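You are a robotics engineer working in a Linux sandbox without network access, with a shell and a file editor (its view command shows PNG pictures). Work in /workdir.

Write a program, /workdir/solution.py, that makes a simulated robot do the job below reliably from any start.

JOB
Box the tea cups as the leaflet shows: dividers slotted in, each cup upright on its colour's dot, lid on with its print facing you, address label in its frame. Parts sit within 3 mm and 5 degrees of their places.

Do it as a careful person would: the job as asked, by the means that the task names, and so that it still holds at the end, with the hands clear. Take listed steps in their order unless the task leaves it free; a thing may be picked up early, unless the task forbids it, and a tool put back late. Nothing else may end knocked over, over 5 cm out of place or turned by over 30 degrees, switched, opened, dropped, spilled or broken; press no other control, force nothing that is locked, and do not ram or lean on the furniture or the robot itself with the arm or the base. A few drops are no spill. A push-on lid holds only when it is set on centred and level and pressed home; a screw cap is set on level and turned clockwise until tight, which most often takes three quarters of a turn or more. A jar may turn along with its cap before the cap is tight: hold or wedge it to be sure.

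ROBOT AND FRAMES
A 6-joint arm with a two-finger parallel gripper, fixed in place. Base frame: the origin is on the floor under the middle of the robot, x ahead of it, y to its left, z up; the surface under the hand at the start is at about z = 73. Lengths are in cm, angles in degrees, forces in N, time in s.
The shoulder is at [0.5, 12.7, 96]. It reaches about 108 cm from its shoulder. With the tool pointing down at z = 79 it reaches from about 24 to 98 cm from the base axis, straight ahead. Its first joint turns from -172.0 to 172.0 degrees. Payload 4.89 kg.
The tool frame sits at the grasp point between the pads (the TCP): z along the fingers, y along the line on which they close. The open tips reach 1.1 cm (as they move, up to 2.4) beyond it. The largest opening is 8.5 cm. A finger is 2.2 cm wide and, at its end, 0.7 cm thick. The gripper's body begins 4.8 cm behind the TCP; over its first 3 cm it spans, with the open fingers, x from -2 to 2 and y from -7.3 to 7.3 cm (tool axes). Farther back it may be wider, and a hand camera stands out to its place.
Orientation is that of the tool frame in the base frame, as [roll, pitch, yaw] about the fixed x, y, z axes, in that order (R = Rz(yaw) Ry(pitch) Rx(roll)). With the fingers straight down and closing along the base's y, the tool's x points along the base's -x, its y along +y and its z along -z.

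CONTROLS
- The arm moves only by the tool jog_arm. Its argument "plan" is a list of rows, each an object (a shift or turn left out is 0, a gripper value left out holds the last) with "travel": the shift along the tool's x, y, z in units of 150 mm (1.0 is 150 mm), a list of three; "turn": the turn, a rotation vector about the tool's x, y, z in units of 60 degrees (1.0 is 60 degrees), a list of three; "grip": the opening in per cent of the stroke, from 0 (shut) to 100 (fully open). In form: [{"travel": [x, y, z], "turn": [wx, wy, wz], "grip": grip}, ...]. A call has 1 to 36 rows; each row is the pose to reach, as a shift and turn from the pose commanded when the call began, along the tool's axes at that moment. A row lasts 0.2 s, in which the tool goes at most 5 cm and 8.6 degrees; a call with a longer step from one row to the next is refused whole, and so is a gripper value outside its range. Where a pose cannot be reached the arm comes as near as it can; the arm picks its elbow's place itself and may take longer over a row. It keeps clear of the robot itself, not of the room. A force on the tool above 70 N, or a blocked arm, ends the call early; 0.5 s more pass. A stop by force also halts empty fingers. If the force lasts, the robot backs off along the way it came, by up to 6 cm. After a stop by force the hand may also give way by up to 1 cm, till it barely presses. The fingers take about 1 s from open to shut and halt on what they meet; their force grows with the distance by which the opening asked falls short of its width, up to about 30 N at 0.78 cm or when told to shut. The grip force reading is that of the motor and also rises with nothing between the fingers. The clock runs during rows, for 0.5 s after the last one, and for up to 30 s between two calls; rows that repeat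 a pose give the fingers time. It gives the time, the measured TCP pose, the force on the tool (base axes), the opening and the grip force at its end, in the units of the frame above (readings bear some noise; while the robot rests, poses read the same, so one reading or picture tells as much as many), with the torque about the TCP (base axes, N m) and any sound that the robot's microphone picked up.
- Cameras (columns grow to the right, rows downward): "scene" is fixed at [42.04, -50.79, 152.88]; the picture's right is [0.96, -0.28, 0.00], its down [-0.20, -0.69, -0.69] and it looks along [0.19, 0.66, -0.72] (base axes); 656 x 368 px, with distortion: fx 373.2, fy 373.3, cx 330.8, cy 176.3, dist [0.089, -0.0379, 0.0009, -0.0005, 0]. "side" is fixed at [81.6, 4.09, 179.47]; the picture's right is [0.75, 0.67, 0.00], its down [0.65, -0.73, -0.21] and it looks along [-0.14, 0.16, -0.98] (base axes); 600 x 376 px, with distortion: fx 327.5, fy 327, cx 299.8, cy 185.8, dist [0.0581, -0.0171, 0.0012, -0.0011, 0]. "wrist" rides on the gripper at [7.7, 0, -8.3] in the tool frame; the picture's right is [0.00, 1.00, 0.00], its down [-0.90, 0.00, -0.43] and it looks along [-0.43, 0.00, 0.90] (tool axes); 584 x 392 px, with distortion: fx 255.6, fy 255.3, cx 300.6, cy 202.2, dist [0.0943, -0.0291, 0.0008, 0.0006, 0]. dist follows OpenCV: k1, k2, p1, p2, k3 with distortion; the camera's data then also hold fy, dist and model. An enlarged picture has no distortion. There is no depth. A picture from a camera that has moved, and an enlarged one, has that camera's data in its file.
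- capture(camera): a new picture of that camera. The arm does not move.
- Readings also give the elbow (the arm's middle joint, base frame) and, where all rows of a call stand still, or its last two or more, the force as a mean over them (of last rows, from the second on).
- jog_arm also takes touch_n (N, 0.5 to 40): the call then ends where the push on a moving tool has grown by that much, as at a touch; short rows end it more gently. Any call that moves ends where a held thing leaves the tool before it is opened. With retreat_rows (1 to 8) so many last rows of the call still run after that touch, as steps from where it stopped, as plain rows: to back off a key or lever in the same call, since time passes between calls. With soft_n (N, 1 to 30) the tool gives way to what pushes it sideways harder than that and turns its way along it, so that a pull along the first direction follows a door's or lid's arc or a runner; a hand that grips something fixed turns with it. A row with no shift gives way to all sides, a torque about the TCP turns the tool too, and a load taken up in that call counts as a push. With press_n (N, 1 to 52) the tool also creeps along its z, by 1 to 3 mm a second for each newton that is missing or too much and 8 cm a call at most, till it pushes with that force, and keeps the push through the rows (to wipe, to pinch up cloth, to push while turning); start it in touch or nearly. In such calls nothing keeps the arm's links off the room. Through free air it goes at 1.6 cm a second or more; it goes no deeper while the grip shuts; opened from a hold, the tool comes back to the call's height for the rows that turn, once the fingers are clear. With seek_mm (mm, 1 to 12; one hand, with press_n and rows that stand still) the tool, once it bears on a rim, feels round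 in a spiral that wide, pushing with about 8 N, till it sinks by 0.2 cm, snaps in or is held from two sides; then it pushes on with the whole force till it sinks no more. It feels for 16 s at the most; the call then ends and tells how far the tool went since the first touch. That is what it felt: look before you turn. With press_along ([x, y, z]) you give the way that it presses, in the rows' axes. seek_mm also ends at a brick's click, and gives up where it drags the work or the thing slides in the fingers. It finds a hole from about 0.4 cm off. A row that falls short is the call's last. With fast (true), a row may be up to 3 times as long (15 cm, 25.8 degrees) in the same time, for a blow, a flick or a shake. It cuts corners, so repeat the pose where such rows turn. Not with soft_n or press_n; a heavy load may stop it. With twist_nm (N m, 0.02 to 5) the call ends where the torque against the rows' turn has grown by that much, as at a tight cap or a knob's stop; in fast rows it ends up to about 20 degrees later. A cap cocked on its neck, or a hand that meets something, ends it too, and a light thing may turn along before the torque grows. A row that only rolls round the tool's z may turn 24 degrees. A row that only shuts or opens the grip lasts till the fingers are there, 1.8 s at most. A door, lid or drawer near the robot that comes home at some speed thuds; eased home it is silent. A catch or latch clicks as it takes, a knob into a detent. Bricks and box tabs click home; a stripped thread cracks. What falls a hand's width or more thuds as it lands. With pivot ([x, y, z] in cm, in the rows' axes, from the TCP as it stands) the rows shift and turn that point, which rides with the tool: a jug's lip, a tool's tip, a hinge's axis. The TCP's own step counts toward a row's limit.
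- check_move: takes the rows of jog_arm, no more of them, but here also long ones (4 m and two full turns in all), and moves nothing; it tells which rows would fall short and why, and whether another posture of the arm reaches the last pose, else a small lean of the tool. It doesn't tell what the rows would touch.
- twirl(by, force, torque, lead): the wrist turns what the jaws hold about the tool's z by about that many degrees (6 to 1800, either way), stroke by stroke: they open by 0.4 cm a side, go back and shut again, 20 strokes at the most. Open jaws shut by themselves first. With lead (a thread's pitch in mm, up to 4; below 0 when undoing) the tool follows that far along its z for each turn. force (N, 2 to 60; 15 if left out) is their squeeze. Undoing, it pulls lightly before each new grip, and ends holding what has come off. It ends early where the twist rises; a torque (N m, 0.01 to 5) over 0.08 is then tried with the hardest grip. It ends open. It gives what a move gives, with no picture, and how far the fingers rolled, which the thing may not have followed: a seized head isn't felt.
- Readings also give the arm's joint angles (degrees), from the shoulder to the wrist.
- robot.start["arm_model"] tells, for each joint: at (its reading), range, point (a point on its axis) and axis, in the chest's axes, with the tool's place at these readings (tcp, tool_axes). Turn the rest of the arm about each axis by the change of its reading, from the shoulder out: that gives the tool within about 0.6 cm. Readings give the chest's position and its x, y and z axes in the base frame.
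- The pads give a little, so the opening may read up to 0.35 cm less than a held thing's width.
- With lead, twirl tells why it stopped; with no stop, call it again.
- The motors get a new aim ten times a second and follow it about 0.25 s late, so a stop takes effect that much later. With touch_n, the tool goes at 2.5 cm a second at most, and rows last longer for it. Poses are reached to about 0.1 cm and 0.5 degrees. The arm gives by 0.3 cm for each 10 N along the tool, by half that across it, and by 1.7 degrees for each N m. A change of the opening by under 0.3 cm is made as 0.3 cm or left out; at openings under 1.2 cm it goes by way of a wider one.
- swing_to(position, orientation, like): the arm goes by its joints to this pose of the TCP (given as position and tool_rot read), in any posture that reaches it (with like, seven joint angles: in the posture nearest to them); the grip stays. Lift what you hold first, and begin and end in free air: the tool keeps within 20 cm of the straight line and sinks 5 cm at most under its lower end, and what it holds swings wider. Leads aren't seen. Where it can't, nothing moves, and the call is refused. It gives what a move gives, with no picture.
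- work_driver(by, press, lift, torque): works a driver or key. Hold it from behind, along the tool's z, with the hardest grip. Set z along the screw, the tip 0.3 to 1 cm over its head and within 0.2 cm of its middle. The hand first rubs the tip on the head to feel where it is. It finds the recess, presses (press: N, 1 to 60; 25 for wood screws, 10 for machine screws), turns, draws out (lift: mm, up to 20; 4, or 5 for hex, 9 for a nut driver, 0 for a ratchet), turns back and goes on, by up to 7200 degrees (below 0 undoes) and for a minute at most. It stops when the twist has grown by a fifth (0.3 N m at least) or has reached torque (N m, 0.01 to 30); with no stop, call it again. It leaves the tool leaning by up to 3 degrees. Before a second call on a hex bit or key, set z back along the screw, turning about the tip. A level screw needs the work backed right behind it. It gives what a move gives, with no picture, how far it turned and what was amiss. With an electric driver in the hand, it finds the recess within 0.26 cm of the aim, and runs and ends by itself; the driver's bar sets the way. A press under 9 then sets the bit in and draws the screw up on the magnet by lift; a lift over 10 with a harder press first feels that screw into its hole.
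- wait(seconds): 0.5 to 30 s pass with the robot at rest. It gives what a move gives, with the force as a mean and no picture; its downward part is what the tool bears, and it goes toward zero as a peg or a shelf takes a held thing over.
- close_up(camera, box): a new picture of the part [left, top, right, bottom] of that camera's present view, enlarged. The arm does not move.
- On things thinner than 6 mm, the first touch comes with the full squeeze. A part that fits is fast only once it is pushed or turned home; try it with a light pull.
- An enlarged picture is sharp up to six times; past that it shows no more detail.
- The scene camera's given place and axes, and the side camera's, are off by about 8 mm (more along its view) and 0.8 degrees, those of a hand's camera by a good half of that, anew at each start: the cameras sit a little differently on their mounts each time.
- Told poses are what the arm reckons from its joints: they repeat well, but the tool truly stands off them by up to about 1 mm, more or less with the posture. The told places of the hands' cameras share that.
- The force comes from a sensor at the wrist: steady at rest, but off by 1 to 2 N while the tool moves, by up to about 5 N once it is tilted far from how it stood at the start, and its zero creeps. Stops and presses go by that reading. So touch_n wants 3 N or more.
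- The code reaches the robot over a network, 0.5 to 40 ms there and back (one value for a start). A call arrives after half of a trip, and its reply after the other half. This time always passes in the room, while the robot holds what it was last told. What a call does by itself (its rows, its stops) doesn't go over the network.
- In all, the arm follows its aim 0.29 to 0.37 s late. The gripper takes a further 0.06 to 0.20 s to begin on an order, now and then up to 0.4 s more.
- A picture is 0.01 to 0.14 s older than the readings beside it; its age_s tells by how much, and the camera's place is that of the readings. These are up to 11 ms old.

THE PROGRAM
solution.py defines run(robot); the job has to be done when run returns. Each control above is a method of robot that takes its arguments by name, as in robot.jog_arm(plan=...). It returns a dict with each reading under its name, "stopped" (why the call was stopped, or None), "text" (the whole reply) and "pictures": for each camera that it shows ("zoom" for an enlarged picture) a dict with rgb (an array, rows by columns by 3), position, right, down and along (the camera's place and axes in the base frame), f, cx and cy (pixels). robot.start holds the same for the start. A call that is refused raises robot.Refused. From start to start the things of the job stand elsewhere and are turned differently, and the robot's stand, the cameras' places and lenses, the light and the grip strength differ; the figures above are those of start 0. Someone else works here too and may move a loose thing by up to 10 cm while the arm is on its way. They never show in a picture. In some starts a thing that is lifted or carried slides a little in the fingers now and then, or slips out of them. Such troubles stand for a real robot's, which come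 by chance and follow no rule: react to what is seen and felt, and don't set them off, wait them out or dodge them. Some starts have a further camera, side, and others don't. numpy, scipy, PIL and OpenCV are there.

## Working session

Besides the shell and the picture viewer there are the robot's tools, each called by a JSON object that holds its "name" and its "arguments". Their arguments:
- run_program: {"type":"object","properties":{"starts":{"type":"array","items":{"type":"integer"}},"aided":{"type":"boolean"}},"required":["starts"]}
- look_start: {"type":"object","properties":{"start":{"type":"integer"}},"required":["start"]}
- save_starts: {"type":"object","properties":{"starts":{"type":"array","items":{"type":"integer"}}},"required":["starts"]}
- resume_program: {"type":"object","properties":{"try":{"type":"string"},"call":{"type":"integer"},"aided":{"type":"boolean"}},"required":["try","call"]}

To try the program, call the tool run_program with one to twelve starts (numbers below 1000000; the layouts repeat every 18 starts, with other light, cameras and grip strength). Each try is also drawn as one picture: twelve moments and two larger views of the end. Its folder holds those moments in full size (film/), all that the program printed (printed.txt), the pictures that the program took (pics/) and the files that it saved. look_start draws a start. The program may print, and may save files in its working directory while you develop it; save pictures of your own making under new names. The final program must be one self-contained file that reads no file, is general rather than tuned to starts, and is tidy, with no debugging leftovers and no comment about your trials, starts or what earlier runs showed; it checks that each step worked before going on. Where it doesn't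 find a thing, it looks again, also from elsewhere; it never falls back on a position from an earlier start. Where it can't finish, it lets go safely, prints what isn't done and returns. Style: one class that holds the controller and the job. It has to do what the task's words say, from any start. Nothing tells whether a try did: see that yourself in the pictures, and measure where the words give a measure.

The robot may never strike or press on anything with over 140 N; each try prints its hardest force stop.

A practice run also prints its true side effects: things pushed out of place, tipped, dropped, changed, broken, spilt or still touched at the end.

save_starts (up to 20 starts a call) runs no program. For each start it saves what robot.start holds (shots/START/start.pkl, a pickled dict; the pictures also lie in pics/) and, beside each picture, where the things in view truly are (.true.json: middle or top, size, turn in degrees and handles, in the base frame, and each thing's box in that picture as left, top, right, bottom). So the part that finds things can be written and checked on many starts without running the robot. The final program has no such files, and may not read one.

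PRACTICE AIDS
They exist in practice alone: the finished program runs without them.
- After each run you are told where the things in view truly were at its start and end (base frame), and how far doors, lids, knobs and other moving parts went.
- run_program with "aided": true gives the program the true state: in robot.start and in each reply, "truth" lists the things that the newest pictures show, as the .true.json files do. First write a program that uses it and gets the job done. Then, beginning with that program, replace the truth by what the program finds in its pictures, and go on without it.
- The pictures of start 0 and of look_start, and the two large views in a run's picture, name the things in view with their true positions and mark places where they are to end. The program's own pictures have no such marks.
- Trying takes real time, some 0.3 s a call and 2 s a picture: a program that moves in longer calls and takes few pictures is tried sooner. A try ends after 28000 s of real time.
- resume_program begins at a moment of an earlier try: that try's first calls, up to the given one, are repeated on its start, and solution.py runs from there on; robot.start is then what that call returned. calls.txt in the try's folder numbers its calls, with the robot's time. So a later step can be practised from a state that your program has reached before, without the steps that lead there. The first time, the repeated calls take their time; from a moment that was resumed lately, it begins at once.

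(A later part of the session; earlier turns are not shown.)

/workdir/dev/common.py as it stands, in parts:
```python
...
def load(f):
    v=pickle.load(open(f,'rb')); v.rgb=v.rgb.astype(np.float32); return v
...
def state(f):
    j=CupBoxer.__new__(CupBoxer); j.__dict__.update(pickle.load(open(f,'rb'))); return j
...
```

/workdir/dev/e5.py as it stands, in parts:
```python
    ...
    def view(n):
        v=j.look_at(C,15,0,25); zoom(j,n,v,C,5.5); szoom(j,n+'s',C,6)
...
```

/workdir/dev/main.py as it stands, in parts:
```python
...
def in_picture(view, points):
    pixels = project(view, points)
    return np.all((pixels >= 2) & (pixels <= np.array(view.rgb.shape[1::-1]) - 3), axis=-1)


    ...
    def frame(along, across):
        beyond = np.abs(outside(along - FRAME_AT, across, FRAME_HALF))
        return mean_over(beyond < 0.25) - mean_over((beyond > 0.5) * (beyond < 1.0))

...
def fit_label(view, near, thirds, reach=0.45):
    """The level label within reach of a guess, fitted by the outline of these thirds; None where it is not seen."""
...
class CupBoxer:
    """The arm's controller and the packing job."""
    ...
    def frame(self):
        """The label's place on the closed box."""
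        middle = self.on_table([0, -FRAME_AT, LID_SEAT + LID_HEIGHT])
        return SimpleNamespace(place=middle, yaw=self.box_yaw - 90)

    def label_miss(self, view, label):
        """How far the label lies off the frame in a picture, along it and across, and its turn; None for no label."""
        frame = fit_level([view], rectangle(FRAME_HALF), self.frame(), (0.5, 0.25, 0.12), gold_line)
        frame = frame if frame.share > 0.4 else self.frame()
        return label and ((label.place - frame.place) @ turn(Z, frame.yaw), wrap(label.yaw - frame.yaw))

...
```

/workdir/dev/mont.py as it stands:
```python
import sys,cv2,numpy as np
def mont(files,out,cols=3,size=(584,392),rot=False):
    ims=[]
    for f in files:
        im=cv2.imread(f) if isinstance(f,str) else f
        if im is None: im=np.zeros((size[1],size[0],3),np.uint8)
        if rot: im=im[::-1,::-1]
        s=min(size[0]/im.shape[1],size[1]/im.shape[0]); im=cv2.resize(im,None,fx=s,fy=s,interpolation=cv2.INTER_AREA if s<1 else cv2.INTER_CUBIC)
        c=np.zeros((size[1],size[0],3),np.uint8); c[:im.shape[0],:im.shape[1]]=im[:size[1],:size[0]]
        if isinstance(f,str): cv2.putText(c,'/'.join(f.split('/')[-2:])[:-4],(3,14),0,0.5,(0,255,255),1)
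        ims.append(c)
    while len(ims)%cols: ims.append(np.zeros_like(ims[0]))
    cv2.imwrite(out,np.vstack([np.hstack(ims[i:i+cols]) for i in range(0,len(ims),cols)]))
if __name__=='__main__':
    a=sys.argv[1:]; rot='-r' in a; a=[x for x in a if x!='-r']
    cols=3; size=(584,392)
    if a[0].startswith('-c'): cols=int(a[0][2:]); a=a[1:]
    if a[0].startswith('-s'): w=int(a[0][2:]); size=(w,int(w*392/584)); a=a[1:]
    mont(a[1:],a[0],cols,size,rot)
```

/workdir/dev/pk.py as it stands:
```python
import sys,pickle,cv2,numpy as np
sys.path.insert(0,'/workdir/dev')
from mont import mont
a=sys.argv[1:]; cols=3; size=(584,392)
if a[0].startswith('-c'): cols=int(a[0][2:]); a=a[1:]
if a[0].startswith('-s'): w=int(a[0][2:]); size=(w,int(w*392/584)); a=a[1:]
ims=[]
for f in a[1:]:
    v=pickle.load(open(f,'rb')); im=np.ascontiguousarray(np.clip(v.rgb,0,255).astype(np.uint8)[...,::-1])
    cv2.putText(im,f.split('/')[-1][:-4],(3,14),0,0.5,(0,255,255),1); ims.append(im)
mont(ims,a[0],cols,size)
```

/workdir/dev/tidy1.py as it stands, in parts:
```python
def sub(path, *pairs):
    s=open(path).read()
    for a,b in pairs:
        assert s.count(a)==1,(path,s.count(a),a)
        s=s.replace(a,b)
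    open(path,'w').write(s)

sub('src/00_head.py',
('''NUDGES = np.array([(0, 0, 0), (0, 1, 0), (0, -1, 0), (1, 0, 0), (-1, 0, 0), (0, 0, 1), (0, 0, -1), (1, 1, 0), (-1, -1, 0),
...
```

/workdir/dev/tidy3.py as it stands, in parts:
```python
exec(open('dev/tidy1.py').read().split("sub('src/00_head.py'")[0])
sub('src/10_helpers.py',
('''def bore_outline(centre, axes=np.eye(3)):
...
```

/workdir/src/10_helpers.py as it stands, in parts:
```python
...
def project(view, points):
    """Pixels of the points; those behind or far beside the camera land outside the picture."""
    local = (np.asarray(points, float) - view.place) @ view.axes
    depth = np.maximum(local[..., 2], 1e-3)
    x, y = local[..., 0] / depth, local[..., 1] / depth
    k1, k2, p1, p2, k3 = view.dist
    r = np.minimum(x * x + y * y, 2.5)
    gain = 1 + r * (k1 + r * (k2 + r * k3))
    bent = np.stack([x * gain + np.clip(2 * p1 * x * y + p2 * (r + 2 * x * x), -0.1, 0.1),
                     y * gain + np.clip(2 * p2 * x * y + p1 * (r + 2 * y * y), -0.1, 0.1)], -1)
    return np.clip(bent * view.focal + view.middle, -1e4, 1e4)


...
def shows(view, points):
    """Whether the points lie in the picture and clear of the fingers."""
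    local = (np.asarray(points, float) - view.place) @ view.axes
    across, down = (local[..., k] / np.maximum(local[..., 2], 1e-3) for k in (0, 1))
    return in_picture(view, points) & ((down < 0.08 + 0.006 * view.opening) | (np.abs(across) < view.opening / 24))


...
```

```bash
cd /workdir; R=runs/073_start88; python3 dev/pk.py -c3 -s520 v/m.png $R/v353*.pkl $R/v358*.pkl $R/v380*.pkl $R/v403*.pkl $R/v428*.pkl $(ls runs/073_start90/v*laid*.pkl | tail -1)
```

```text
(no output)
```

View /workdir/v/m.png

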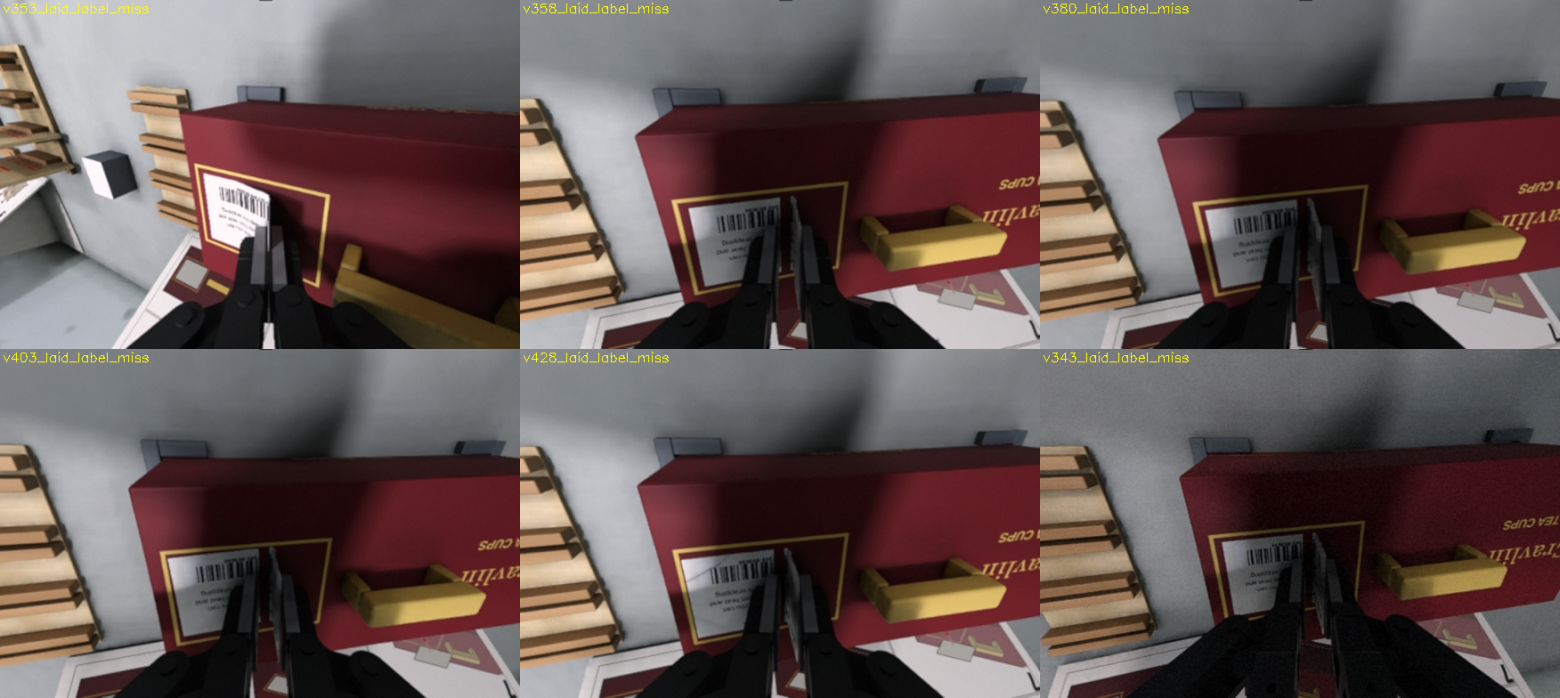

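```bash
cd /workdir; cat > dev/z.py <<'E'
import pickle,glob,cv2,numpy as np
R='/workdir/runs/073_start88/'
fs=[glob.glob(R+'v%d*'%n)[0] for n in (403,423,428,439)]+sorted(glob.glob(R+'v*label_lies*'))
ims=[]
for f in fs:
    v=pickle.load(open(f,'rb')); im=v.rgb[...,::-1]
    c=im[170:350,130:370] if 'laid' in f else im[110:290,170:410]
    c=cv2.resize(c,None,fx=2.2,fy=2.2,interpolation=cv2.INTER_CUBIC).copy(); cv2.putText(c,f.split('/')[-1][:4],(3,14),0,0.5,(0,255,255),1); ims.append(c)
cv2.imwrite('/workdir/v/m.png',np.vstack([np.hstack(ims[:3]),np.hstack(ims[3:6])]))
E
python3 dev/z.py; awk '/#41[0-9] |#42[0-9] /' runs/073_start88/log.txt | grep '^    #' | cut -c1-175
```

```text
    #410 t 890.5 15  [72.38, 6.06, 83.94] [-152.1, 0.2, -179.5] F [-0.1, -1.7, 0.3] M [0.18, -0.04, -0.03] o 0.05 25.3 
    #412 t 894.2 15  [72.44, 3.5, 87.86] [-152.1, 0.2, -179.5] F [-0.4, -0.9, -0.2] M [0.06, -0.04, -0.04] o 0.05 24.9 
    #413 t 897.9 15  [72.1, 6.11, 84.01] [-152.1, 0.1, -177.7] F [-0.9, -1.5, 0.6] M [0.19, -0.05, -0.02] o 0.05 25.7 
    #415 t 901.5 15  [72.27, 3.46, 87.96] [-152.1, 0.2, -177.7] F [0.0, -1.1, -0.2] M [0.11, 0.01, -0.06] o 0.05 25.0 
    #416 t 905.2 15  [72.41, 6.04, 83.87] [-152.1, 0.2, -179.2] F [0.0, -0.6, 0.6] M [0.17, -0.07, 0.0] o 0.05 25.1 
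    #418 t 908.9 15  [72.47, 3.47, 87.83] [-152.1, 0.2, -179.2] F [-0.2, -1.2, -0.2] M [0.09, -0.02, -0.05] o 0.05 25.4 
    #419 t 912.5 15  [72.16, 6.09, 83.98] [-151.9, -0.2, -177.7] F [-0.2, -1.7, 0.3] M [0.17, 0.03, -0.04] o 0.05 25.8 
    #421 t 916.2 15  [72.3, 3.5, 87.88] [-151.9, -0.2, -177.7] F [0.2, -0.7, 0.0] M [0.06, 0.04, -0.07] o 0.05 25.2 
    #422 t 919.8 15  [72.47, 6.11, 84.0] [-151.9, -0.2, -179.6] F [-0.4, -1.1, 0.7] M [0.17, -0.07, -0.02] o 0.05 25.6 
    #424 t 923.1 13  [72.4, 4.23, 84.02] [167.9, 0.1, -179.6] F [0.1, 1.1, -0.6] M [-0.1, -0.06, 0.01] o 0.05 25.0 
    #425 t 925.1 10 {'touch_n': 4} [72.4, 4.24, 83.55] [168.0, 0.1, -179.6] F [0.0, 1.2, -0.5] M [-0.12, -0.06, 0.01] o 0.05 25.2 stopped in row 8: the force on the tool chang
    #426 t 926.4 3  [72.4, 4.25, 83.54] [168.0, 0.2, -179.6] F [-1.37, 1.49, 2.92] M [-0.12, -0.05, -0.03] o 0.88 0.0 
    #427 t 927.6 13 {'touch_n': 8} [72.41, 4.19, 83.53] [168.0, 0.2, -179.6] F [0.0, 1.9, 1.5] M [-0.09, -0.06, 0.0] o 0.88 0.1 stopped in row 4: the force on the tool changed
    #429 t 928.9 3  [72.47, 4.22, 83.78] [168.0, 0.2, -179.6] F [-0.4, 0.5, -0.7] M [-0.06, -0.05, 0.0] o 0.88 0.0 
```

View /workdir/v/m.png

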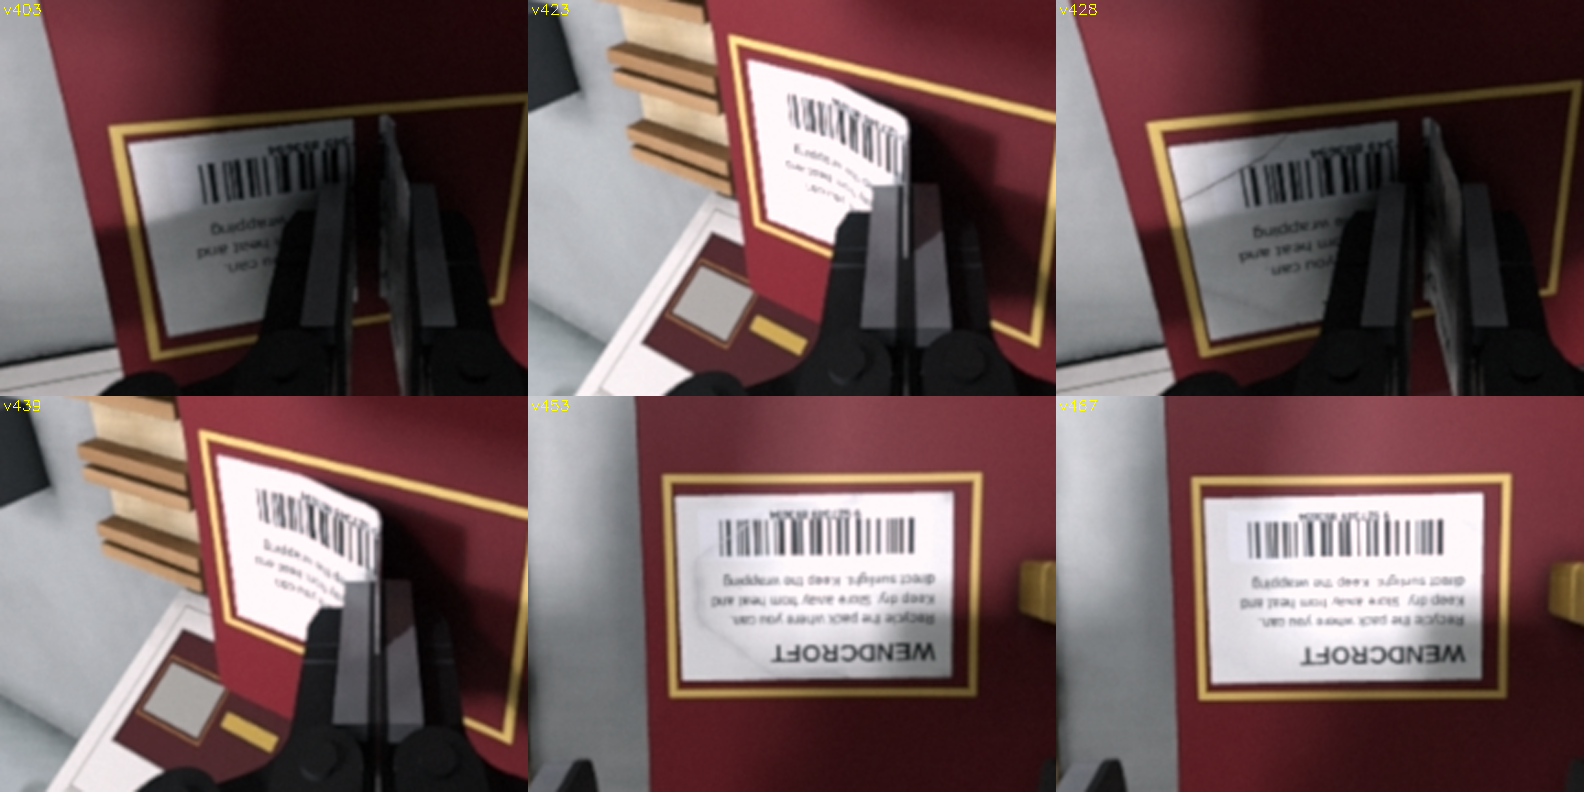

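```bash
cd /workdir; cat > dev/t_shows.py <<'E'
import sys,glob,pickle,re,cv2,numpy as np
sys.path.insert(0,'/workdir/dev')
import main as M
from types import SimpleNamespace as NS
old=M.shows
def new(view,points):
    local=(np.asarray(points,float)-view.place)@view.axes
    across,down=(local[...,k]/np.maximum(local[...,2],1e-3) for k in (0,1))
    between,beside=np.abs(across)<view.opening/24, np.abs(across)>view.opening/10+np.maximum(0.12+0.3*down,1.6*down-0.3)
    return M.in_picture(view,points)&((down<0.08+0.006*view.opening)|between|beside)
ims=[]
for d in sorted(glob.glob('/workdir/runs/07[23]_*')):
    st=sorted(glob.glob(d+'/state*.pkl'),key=lambda f:int(re.findall(r'state(\d+)',f)[0]))[-1]
    c=M.CupBoxer.__new__(M.CupBoxer); vars(c).update(pickle.load(open(st,'rb')))
    out=[]
    fs=sorted(glob.glob(d+'/v*laid*.pkl'))
    for f in fs:
        v=pickle.load(open(f,'rb')); v.rgb=np.float32(v.rgb); r=[]
        for s in (old,new):
            M.shows=s; m=c.label_miss(v,M.fit_label(v,c.frame(),(1,),1.0))
            r.append('None' if not m else '%.2f %.2f %.1f'%(m[0][0],m[0][1],m[1]))
        if v.opening>0.5: out.append('pin '+' > '.join(r))
        elif len(sys.argv)>1 or 'None' in r: out.append('lay '+' > '.join(r))
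        if f in fs[-2:] and d[-2:] in('74','88','91'):
            ys,xs=np.mgrid[:392,:584]; n=cv2.undistortPoints(np.stack([xs,ys],-1).reshape(-1,1,2).astype(float),np.array([[v.focal[0],0,v.middle[0]],[0,v.focal[1],v.middle[1]],[0,0,1]]),v.dist)[:,0]
            P=v.place+np.c_[n,np.ones(len(n))]@v.axes.T*10
            im=v.rgb[...,::-1].copy(); im[~new(v,P).reshape(392,584)]+=(0,60,0); ims.append(np.clip(im,0,255).astype(np.uint8)[130:,110:480])
    fs=sorted(glob.glob(d+'/v*label_lies*.pkl'))
    fin=[l[13:].strip() for l in open(d+'/log.txt') if l.startswith('< label_miss')][-1:]
    print(d[-2:],' | '.join(out[-6:]),'END',*fin)
cv2.imwrite('/workdir/v/m.png',np.vstack([np.hstack(ims[0::2]),np.hstack(ims[1::2])]))
E
python3 dev/t_shows.py
```

```text
74 pin 0.18 -0.00 1.0 > 0.07 0.02 0.4 | pin 0.08 0.07 0.2 > -0.03 0.07 0.1 END [[-0.07, 0.1, 0.0] 0.16]
75 pin -0.02 -0.08 0.4 > -0.01 -0.06 -0.1 END [[-0.02, -0.05, 0.0] 0.00]
76  END
77 pin 0.12 -0.12 1.5 > 0.04 -0.12 1.4 END [[0.02, -0.09, 0.0] 1.29]
78 pin -0.04 0.04 -0.1 > -0.05 0.05 -0.1 END [[-0.04, 0.05, 0.0] -0.06]
79 pin 0.03 -0.02 0.2 > 0.02 -0.02 0.3 END [[0.01, -0.01, 0.0] 0.19]
80 pin 0.00 -0.11 0.3 > 0.01 -0.10 0.2 END [[-0.0, -0.1, 0.0] 0.12]
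81 pin 0.12 -0.02 0.2 > 0.10 -0.01 -0.0 END [[0.06, 0.02, 0.0] 0.06]
82 pin -0.43 -0.09 0.4 > -0.44 -0.09 0.5 | pin 0.10 -0.03 0.4 > 0.12 -0.02 0.0 END [[0.1, -0.0, 0.0] 0.16]
83 pin 0.20 0.13 0.6 > 0.92 0.11 0.2 | pin 0.13 -0.04 1.1 > 0.15 -0.03 0.8 END [[0.11, -0.0, 0.0] 0.76]
84 pin 0.04 -0.13 -0.0 > 0.04 -0.13 -0.1 END [[0.02, -0.11, 0.0] 0.00]
85 pin 0.06 0.00 -0.3 > 0.06 0.00 -0.2 END [[0.03, 0.02, 0.0] -0.04]
86 pin 0.01 -0.20 0.7 > 0.01 -0.19 0.5 | pin 0.21 -0.20 0.9 > 0.23 -0.17 0.2 | pin 0.10 -0.05 0.2 > 0.10 -0.05 0.3 END [[0.08, -0.04, 0.0] 0.29]
87 pin 0.05 -0.18 0.2 > 0.06 -0.17 0.2 | pin 0.04 -0.08 -0.1 > 0.04 -0.07 -0.3 END [[0.02, -0.04, 0.0] -0.31]
88 pin None > -0.06 -0.00 -0.2 | pin None > 0.11 -0.06 0.2 | pin None > 0.72 -0.10 0.3 | pin None > 0.18 -0.21 1.5 | pin None > 0.24 0.02 0.2 END [[0.17, 0.01, 0.0] 0.55]
89 pin -0.04 -0.10 0.9 > -0.03 -0.09 0.6 END [[-0.05, -0.07, 0.0] 0.64]
90 pin -0.03 -0.06 -0.3 > -0.03 -0.06 -0.3 END [[-0.05, -0.04, 0.0] -0.15]
91 pin 0.04 -0.05 -0.1 > 0.02 -0.04 -0.1 END [[0.02, -0.04, 0.0] -0.01]
92 pin 0.08 -0.05 0.4 > 0.09 -0.05 0.4 END [[0.07, -0.04, 0.0] 0.31]
93 pin 0.70 0.00 0.2 > 0.70 0.01 0.0 | pin 0.13 -0.12 0.9 > 0.13 -0.12 0.7 END [[0.1, -0.09, 0.0] 0.71]
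94 pin 0.01 0.03 0.3 > 0.01 0.04 0.1 END [[0.01, 0.05, 0.0] 0.21]
95 pin 0.32 -0.07 0.3 > 0.33 -0.06 -0.1 | pin -0.03 -0.11 1.3 > -0.02 -0.10 1.2 END [[-0.04, -0.09, 0.0] 1.25]
96 pin 0.08 -0.01 0.2 > 0.09 0.01 -0.1 END [[0.08, 0.02, 0.0] 0.01]
97 pin -0.49 -0.16 0.2 > -0.47 -0.15 -0.1 | pin 0.01 -0.09 -0.4 > 0.02 -0.08 -0.6 END [[-0.02, -0.06, 0.0] -0.63]
```

View /workdir/v/m.png

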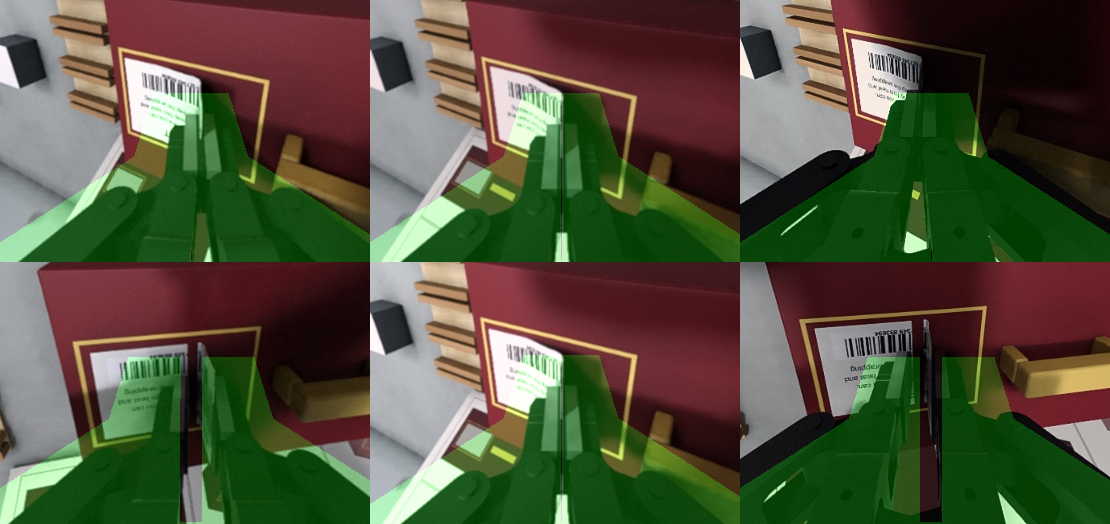

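```bash
cd /workdir; sed -i 's|np.abs(across)>view.opening/10+np.maximum(0.12+0.3\*down,1.6\*down-0.3)|(np.abs(across)>view.opening/10+0.16)\&(down<0.27)|' dev/t_shows.py; python3 dev/t_shows.py | sed 's/pin [^>]*> /pin /g' | cut -c1-150; grep -n 'look laid\|> peel' runs/072_start83/log.txt | head -4; python3 dev/pk.py -c2 -s584 v/m.png $(ls runs/072_start83/v*laid*.pkl | sed -n '2p') $(ls runs/072_start74/v*laid*.pkl | sed -n '5p')
```

```text
74 pin 0.07 0.01 0.5 | pin -0.03 0.07 0.1 END [[-0.07, 0.1, 0.0] 0.16]
75 pin -0.01 -0.07 0.1 END [[-0.02, -0.05, 0.0] 0.00]
76  END
77 pin 0.04 -0.12 1.5 END [[0.02, -0.09, 0.0] 1.29]
78 pin -0.03 0.04 -0.1 END [[-0.04, 0.05, 0.0] -0.06]
79 pin 0.02 -0.02 0.3 END [[0.01, -0.01, 0.0] 0.19]
80 pin 0.01 -0.10 0.1 END [[-0.0, -0.1, 0.0] 0.12]
81 pin 0.09 -0.01 0.0 END [[0.06, 0.02, 0.0] 0.06]
82 pin -0.44 -0.09 0.5 | pin 0.12 -0.02 0.1 END [[0.1, -0.0, 0.0] 0.16]
83 pin 0.86 0.15 0.2 | pin 0.15 -0.03 0.8 END [[0.11, -0.0, 0.0] 0.76]
84 pin 0.04 -0.13 -0.1 END [[0.02, -0.11, 0.0] 0.00]
85 pin 0.05 0.00 -0.2 END [[0.03, 0.02, 0.0] -0.04]
86 pin 0.01 -0.19 0.5 | pin 0.23 -0.17 0.3 | pin 0.10 -0.05 0.3 END [[0.08, -0.04, 0.0] 0.29]
87 pin 0.06 -0.17 0.1 | pin 0.04 -0.07 -0.2 END [[0.02, -0.04, 0.0] -0.31]
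88 pin -0.06 -0.00 -0.1 | pin 0.10 -0.07 0.3 | pin 0.71 -0.10 0.4 | pin 0.18 -0.21 1.5 | pin 0.23 0.01 0.4 END [[0.17, 0.01, 0.0] 0.55]
89 pin -0.03 -0.09 0.7 END [[-0.05, -0.07, 0.0] 0.64]
90 pin -0.03 -0.06 -0.3 END [[-0.05, -0.04, 0.0] -0.15]
91 pin 0.03 -0.05 -0.1 END [[0.02, -0.04, 0.0] -0.01]
92 pin 0.09 -0.05 0.4 END [[0.07, -0.04, 0.0] 0.31]
93 pin 0.70 0.01 0.1 | pin 0.13 -0.12 0.8 END [[0.1, -0.09, 0.0] 0.71]
94 pin 0.01 0.03 0.1 END [[0.01, 0.05, 0.0] 0.21]
95 pin 0.32 -0.06 -0.0 | pin -0.02 -0.11 1.2 END [[-0.04, -0.09, 0.0] 1.25]
96 pin 0.09 0.01 -0.0 END [[0.08, 0.02, 0.0] 0.01]
97 pin -0.47 -0.15 -0.1 | pin 0.02 -0.09 -0.5 END [[-0.02, -0.06, 0.0] -0.63]
735:  look laid_label_miss #355
749:  look laid_label_miss #360
755:> peel_label {place=[77.56, 8.61, 81.05] yaw=-89.91 pinch=1.95} #360
761:  look laid_label_miss #365
```

View /workdir/v/m.png

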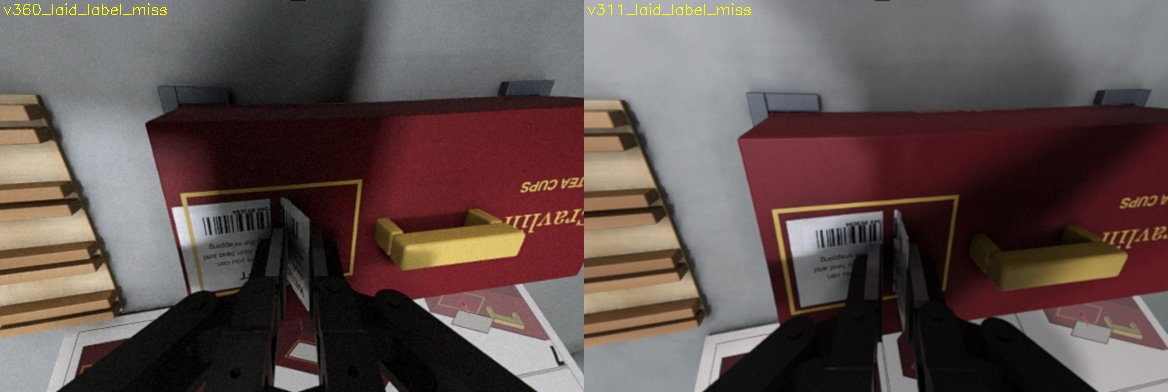

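```bash
cd /workdir; python3 dev/t_shows.py all | sed 's/out\[-6:\]/out/' | grep '^74\|^88\|^95\|^77\|^79\|^85\|^89' | cut -c1-420; grep -n '^    #' runs/073_start88/log.txt | awk -F'#' '$2+0>=362 && $2+0<=375' | cut -c1-150
```

```text
74 lay 0.15 0.07 -2.2 > 0.06 0.05 -0.8 | lay 0.04 -0.13 1.3 > -0.01 -0.10 1.1 | lay 0.02 -0.03 0.4 > -0.03 0.01 0.1 | pin 0.18 -0.00 1.0 > 0.07 0.01 0.5 | lay 0.13 -0.00 0.5 > 0.08 0.04 0.2 | pin 0.08 0.07 0.2 > -0.03 0.07 0.1 END [[-0.07, 0.1, 0.0] 0.16]
77 lay -0.05 -0.01 -1.6 > -0.14 -0.01 -0.5 | lay 0.07 -0.11 1.4 > 0.07 -0.10 1.3 | pin 0.12 -0.12 1.5 > 0.04 -0.12 1.5 END [[0.02, -0.09, 0.0] 1.29]
79 lay -0.19 0.12 -0.6 > -0.23 0.10 0.2 | lay 0.09 -0.11 0.2 > 0.07 -0.10 0.2 | lay 0.03 0.09 -0.9 > -0.01 0.06 -0.1 | pin 0.03 -0.02 0.2 > 0.02 -0.02 0.3 END [[0.01, -0.01, 0.0] 0.19]
85 lay -0.05 -0.13 -0.5 > -0.11 -0.11 -0.2 | lay 0.06 -0.14 0.3 > 0.03 -0.11 0.2 | lay 0.06 0.09 -1.1 > -0.01 0.09 -0.4 | pin 0.06 0.00 -0.3 > 0.05 0.00 -0.2 END [[0.03, 0.02, 0.0] -0.04]
88 lay 0.00 -0.19 2.4 > 0.02 -0.20 2.4 | lay -0.01 0.02 0.5 > -0.01 0.02 0.4 | pin None > 0.23 0.01 0.4 | lay 0.02 0.19 -1.2 > -0.00 0.13 0.0 | lay -0.07 -0.15 1.4 > -0.08 -0.12 1.0 | lay 0.00 0.01 0.8 > 0.01 0.02 0.6 END [[0.17, 0.01, 0.0] 0.55]
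89 lay -0.24 -0.01 0.4 > -0.29 0.04 0.1 | lay 0.15 0.17 -0.9 > 0.09 0.16 -0.2 | lay 0.02 0.06 -0.4 > -0.05 0.07 0.2 | pin -0.04 -0.10 0.9 > -0.03 -0.09 0.7 END [[-0.05, -0.07, 0.0] 0.64]
95 lay -0.04 -0.03 -0.9 > -0.14 -0.01 -0.2 | pin 0.32 -0.07 0.3 > 0.32 -0.06 -0.0 | lay 0.17 -0.16 0.3 > 0.11 -0.11 0.1 | lay 0.11 0.04 -2.0 > 0.02 0.05 -1.0 | lay 0.01 -0.10 1.1 > -0.03 -0.07 1.0 | pin -0.03 -0.11 1.3 > -0.02 -0.11 1.2 END [[-0.04, -0.09, 0.0] 1.25]
754:    #362 t 785.4 15  [72.4, 6.09, 84.0] [-152.0, -0.1, 179.9] F [-0.6, -0.7, 0.2] M [0.11, -0.03, -0.04] o 0.05 25.3 
761:    #364 t 789.1 15  [72.46, 3.55, 87.92] [-152.0, -0.1, 179.9] F [-0.4, -1.0, 0.0] M [0.1, -0.04, -0.04] o 0.05 25.6 
762:    #365 t 792.7 15  [72.18, 6.26, 84.15] [-151.7, 0.1, -178.4] F [-0.2, -1.1, 0.4] M [0.16, -0.02, -0.03] o 0.05 25.5 
769:    #367 t 796.4 15  [72.22, 3.62, 88.01] [-151.7, 0.1, -178.5] F [-0.2, -0.8, -0.4] M [0.05, -0.02, -0.06] o 0.05 25.3 
770:    #368 t 800.0 15  [72.33, 6.18, 84.11] [-151.7, 0.1, -179.5] F [-0.5, -0.8, 0.7] M [0.18, 0.0, -0.04] o 0.05 26.0 
777:    #370 t 803.7 15  [72.34, 3.52, 88.08] [-151.7, 0.1, -179.5] F [-0.5, -0.6, -0.3] M [0.02, -0.06, -0.02] o 0.05 25.1 
778:    #371 t 807.3 15  [72.09, 6.27, 84.24] [-152.0, -0.1, -178.6] F [-0.5, -1.4, 0.5] M [0.17, -0.01, -0.04] o 0.05 25.9 
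785:    #373 t 811.0 15  [72.17, 3.59, 88.13] [-152.0, -0.1, -178.6] F [0.0, -0.5, 0.1] M [0.04, -0.01, -0.05] o 0.05 25.9 
786:    #374 t 814.6 15  [72.3, 6.17, 84.22] [-152.0, -0.1, -179.9] F [-0.6, -0.9, 0.4] M [0.13, -0.05, -0.02] o 0.05 25.6 
```

```bash
cd /workdir; cat > dev/tidy4.py <<'E'
exec(open('dev/tidy1.py').read().split("sub('src/00_head.py'")[0])
sub('src/10_helpers.py',
('''    """Whether the points lie in the picture and clear of the fingers."""''','''    """Whether the points lie in the picture and clear of the fingers: above, between or beside them."""'''),
('''    across, down = (local[..., k] / np.maximum(local[..., 2], 1e-3) for k in (0, 1))
    return in_picture(view, points) & ((down < 0.08 + 0.006 * view.opening) | (np.abs(across) < view.opening / 24))
''','''    depth = np.maximum(local[..., 2], 1e-3)
    aside, down = np.abs(local[..., 0]) / depth, local[..., 1] / depth
    above, between = down < 0.08 + 0.006 * view.opening, aside < view.opening / 24
    beside = (aside > 0.16 + view.opening / 10) & (down < 0.27)
    return in_picture(view, points) & (above | between | beside)
'''))
E
python3 dev/tidy4.py; dev/build.sh dev/log.py dev/full.py; python3 dev/lint.py; cp -r src dev/src_074
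```

```text
unused fn run
unread fields []
no doc __init__ 10
```

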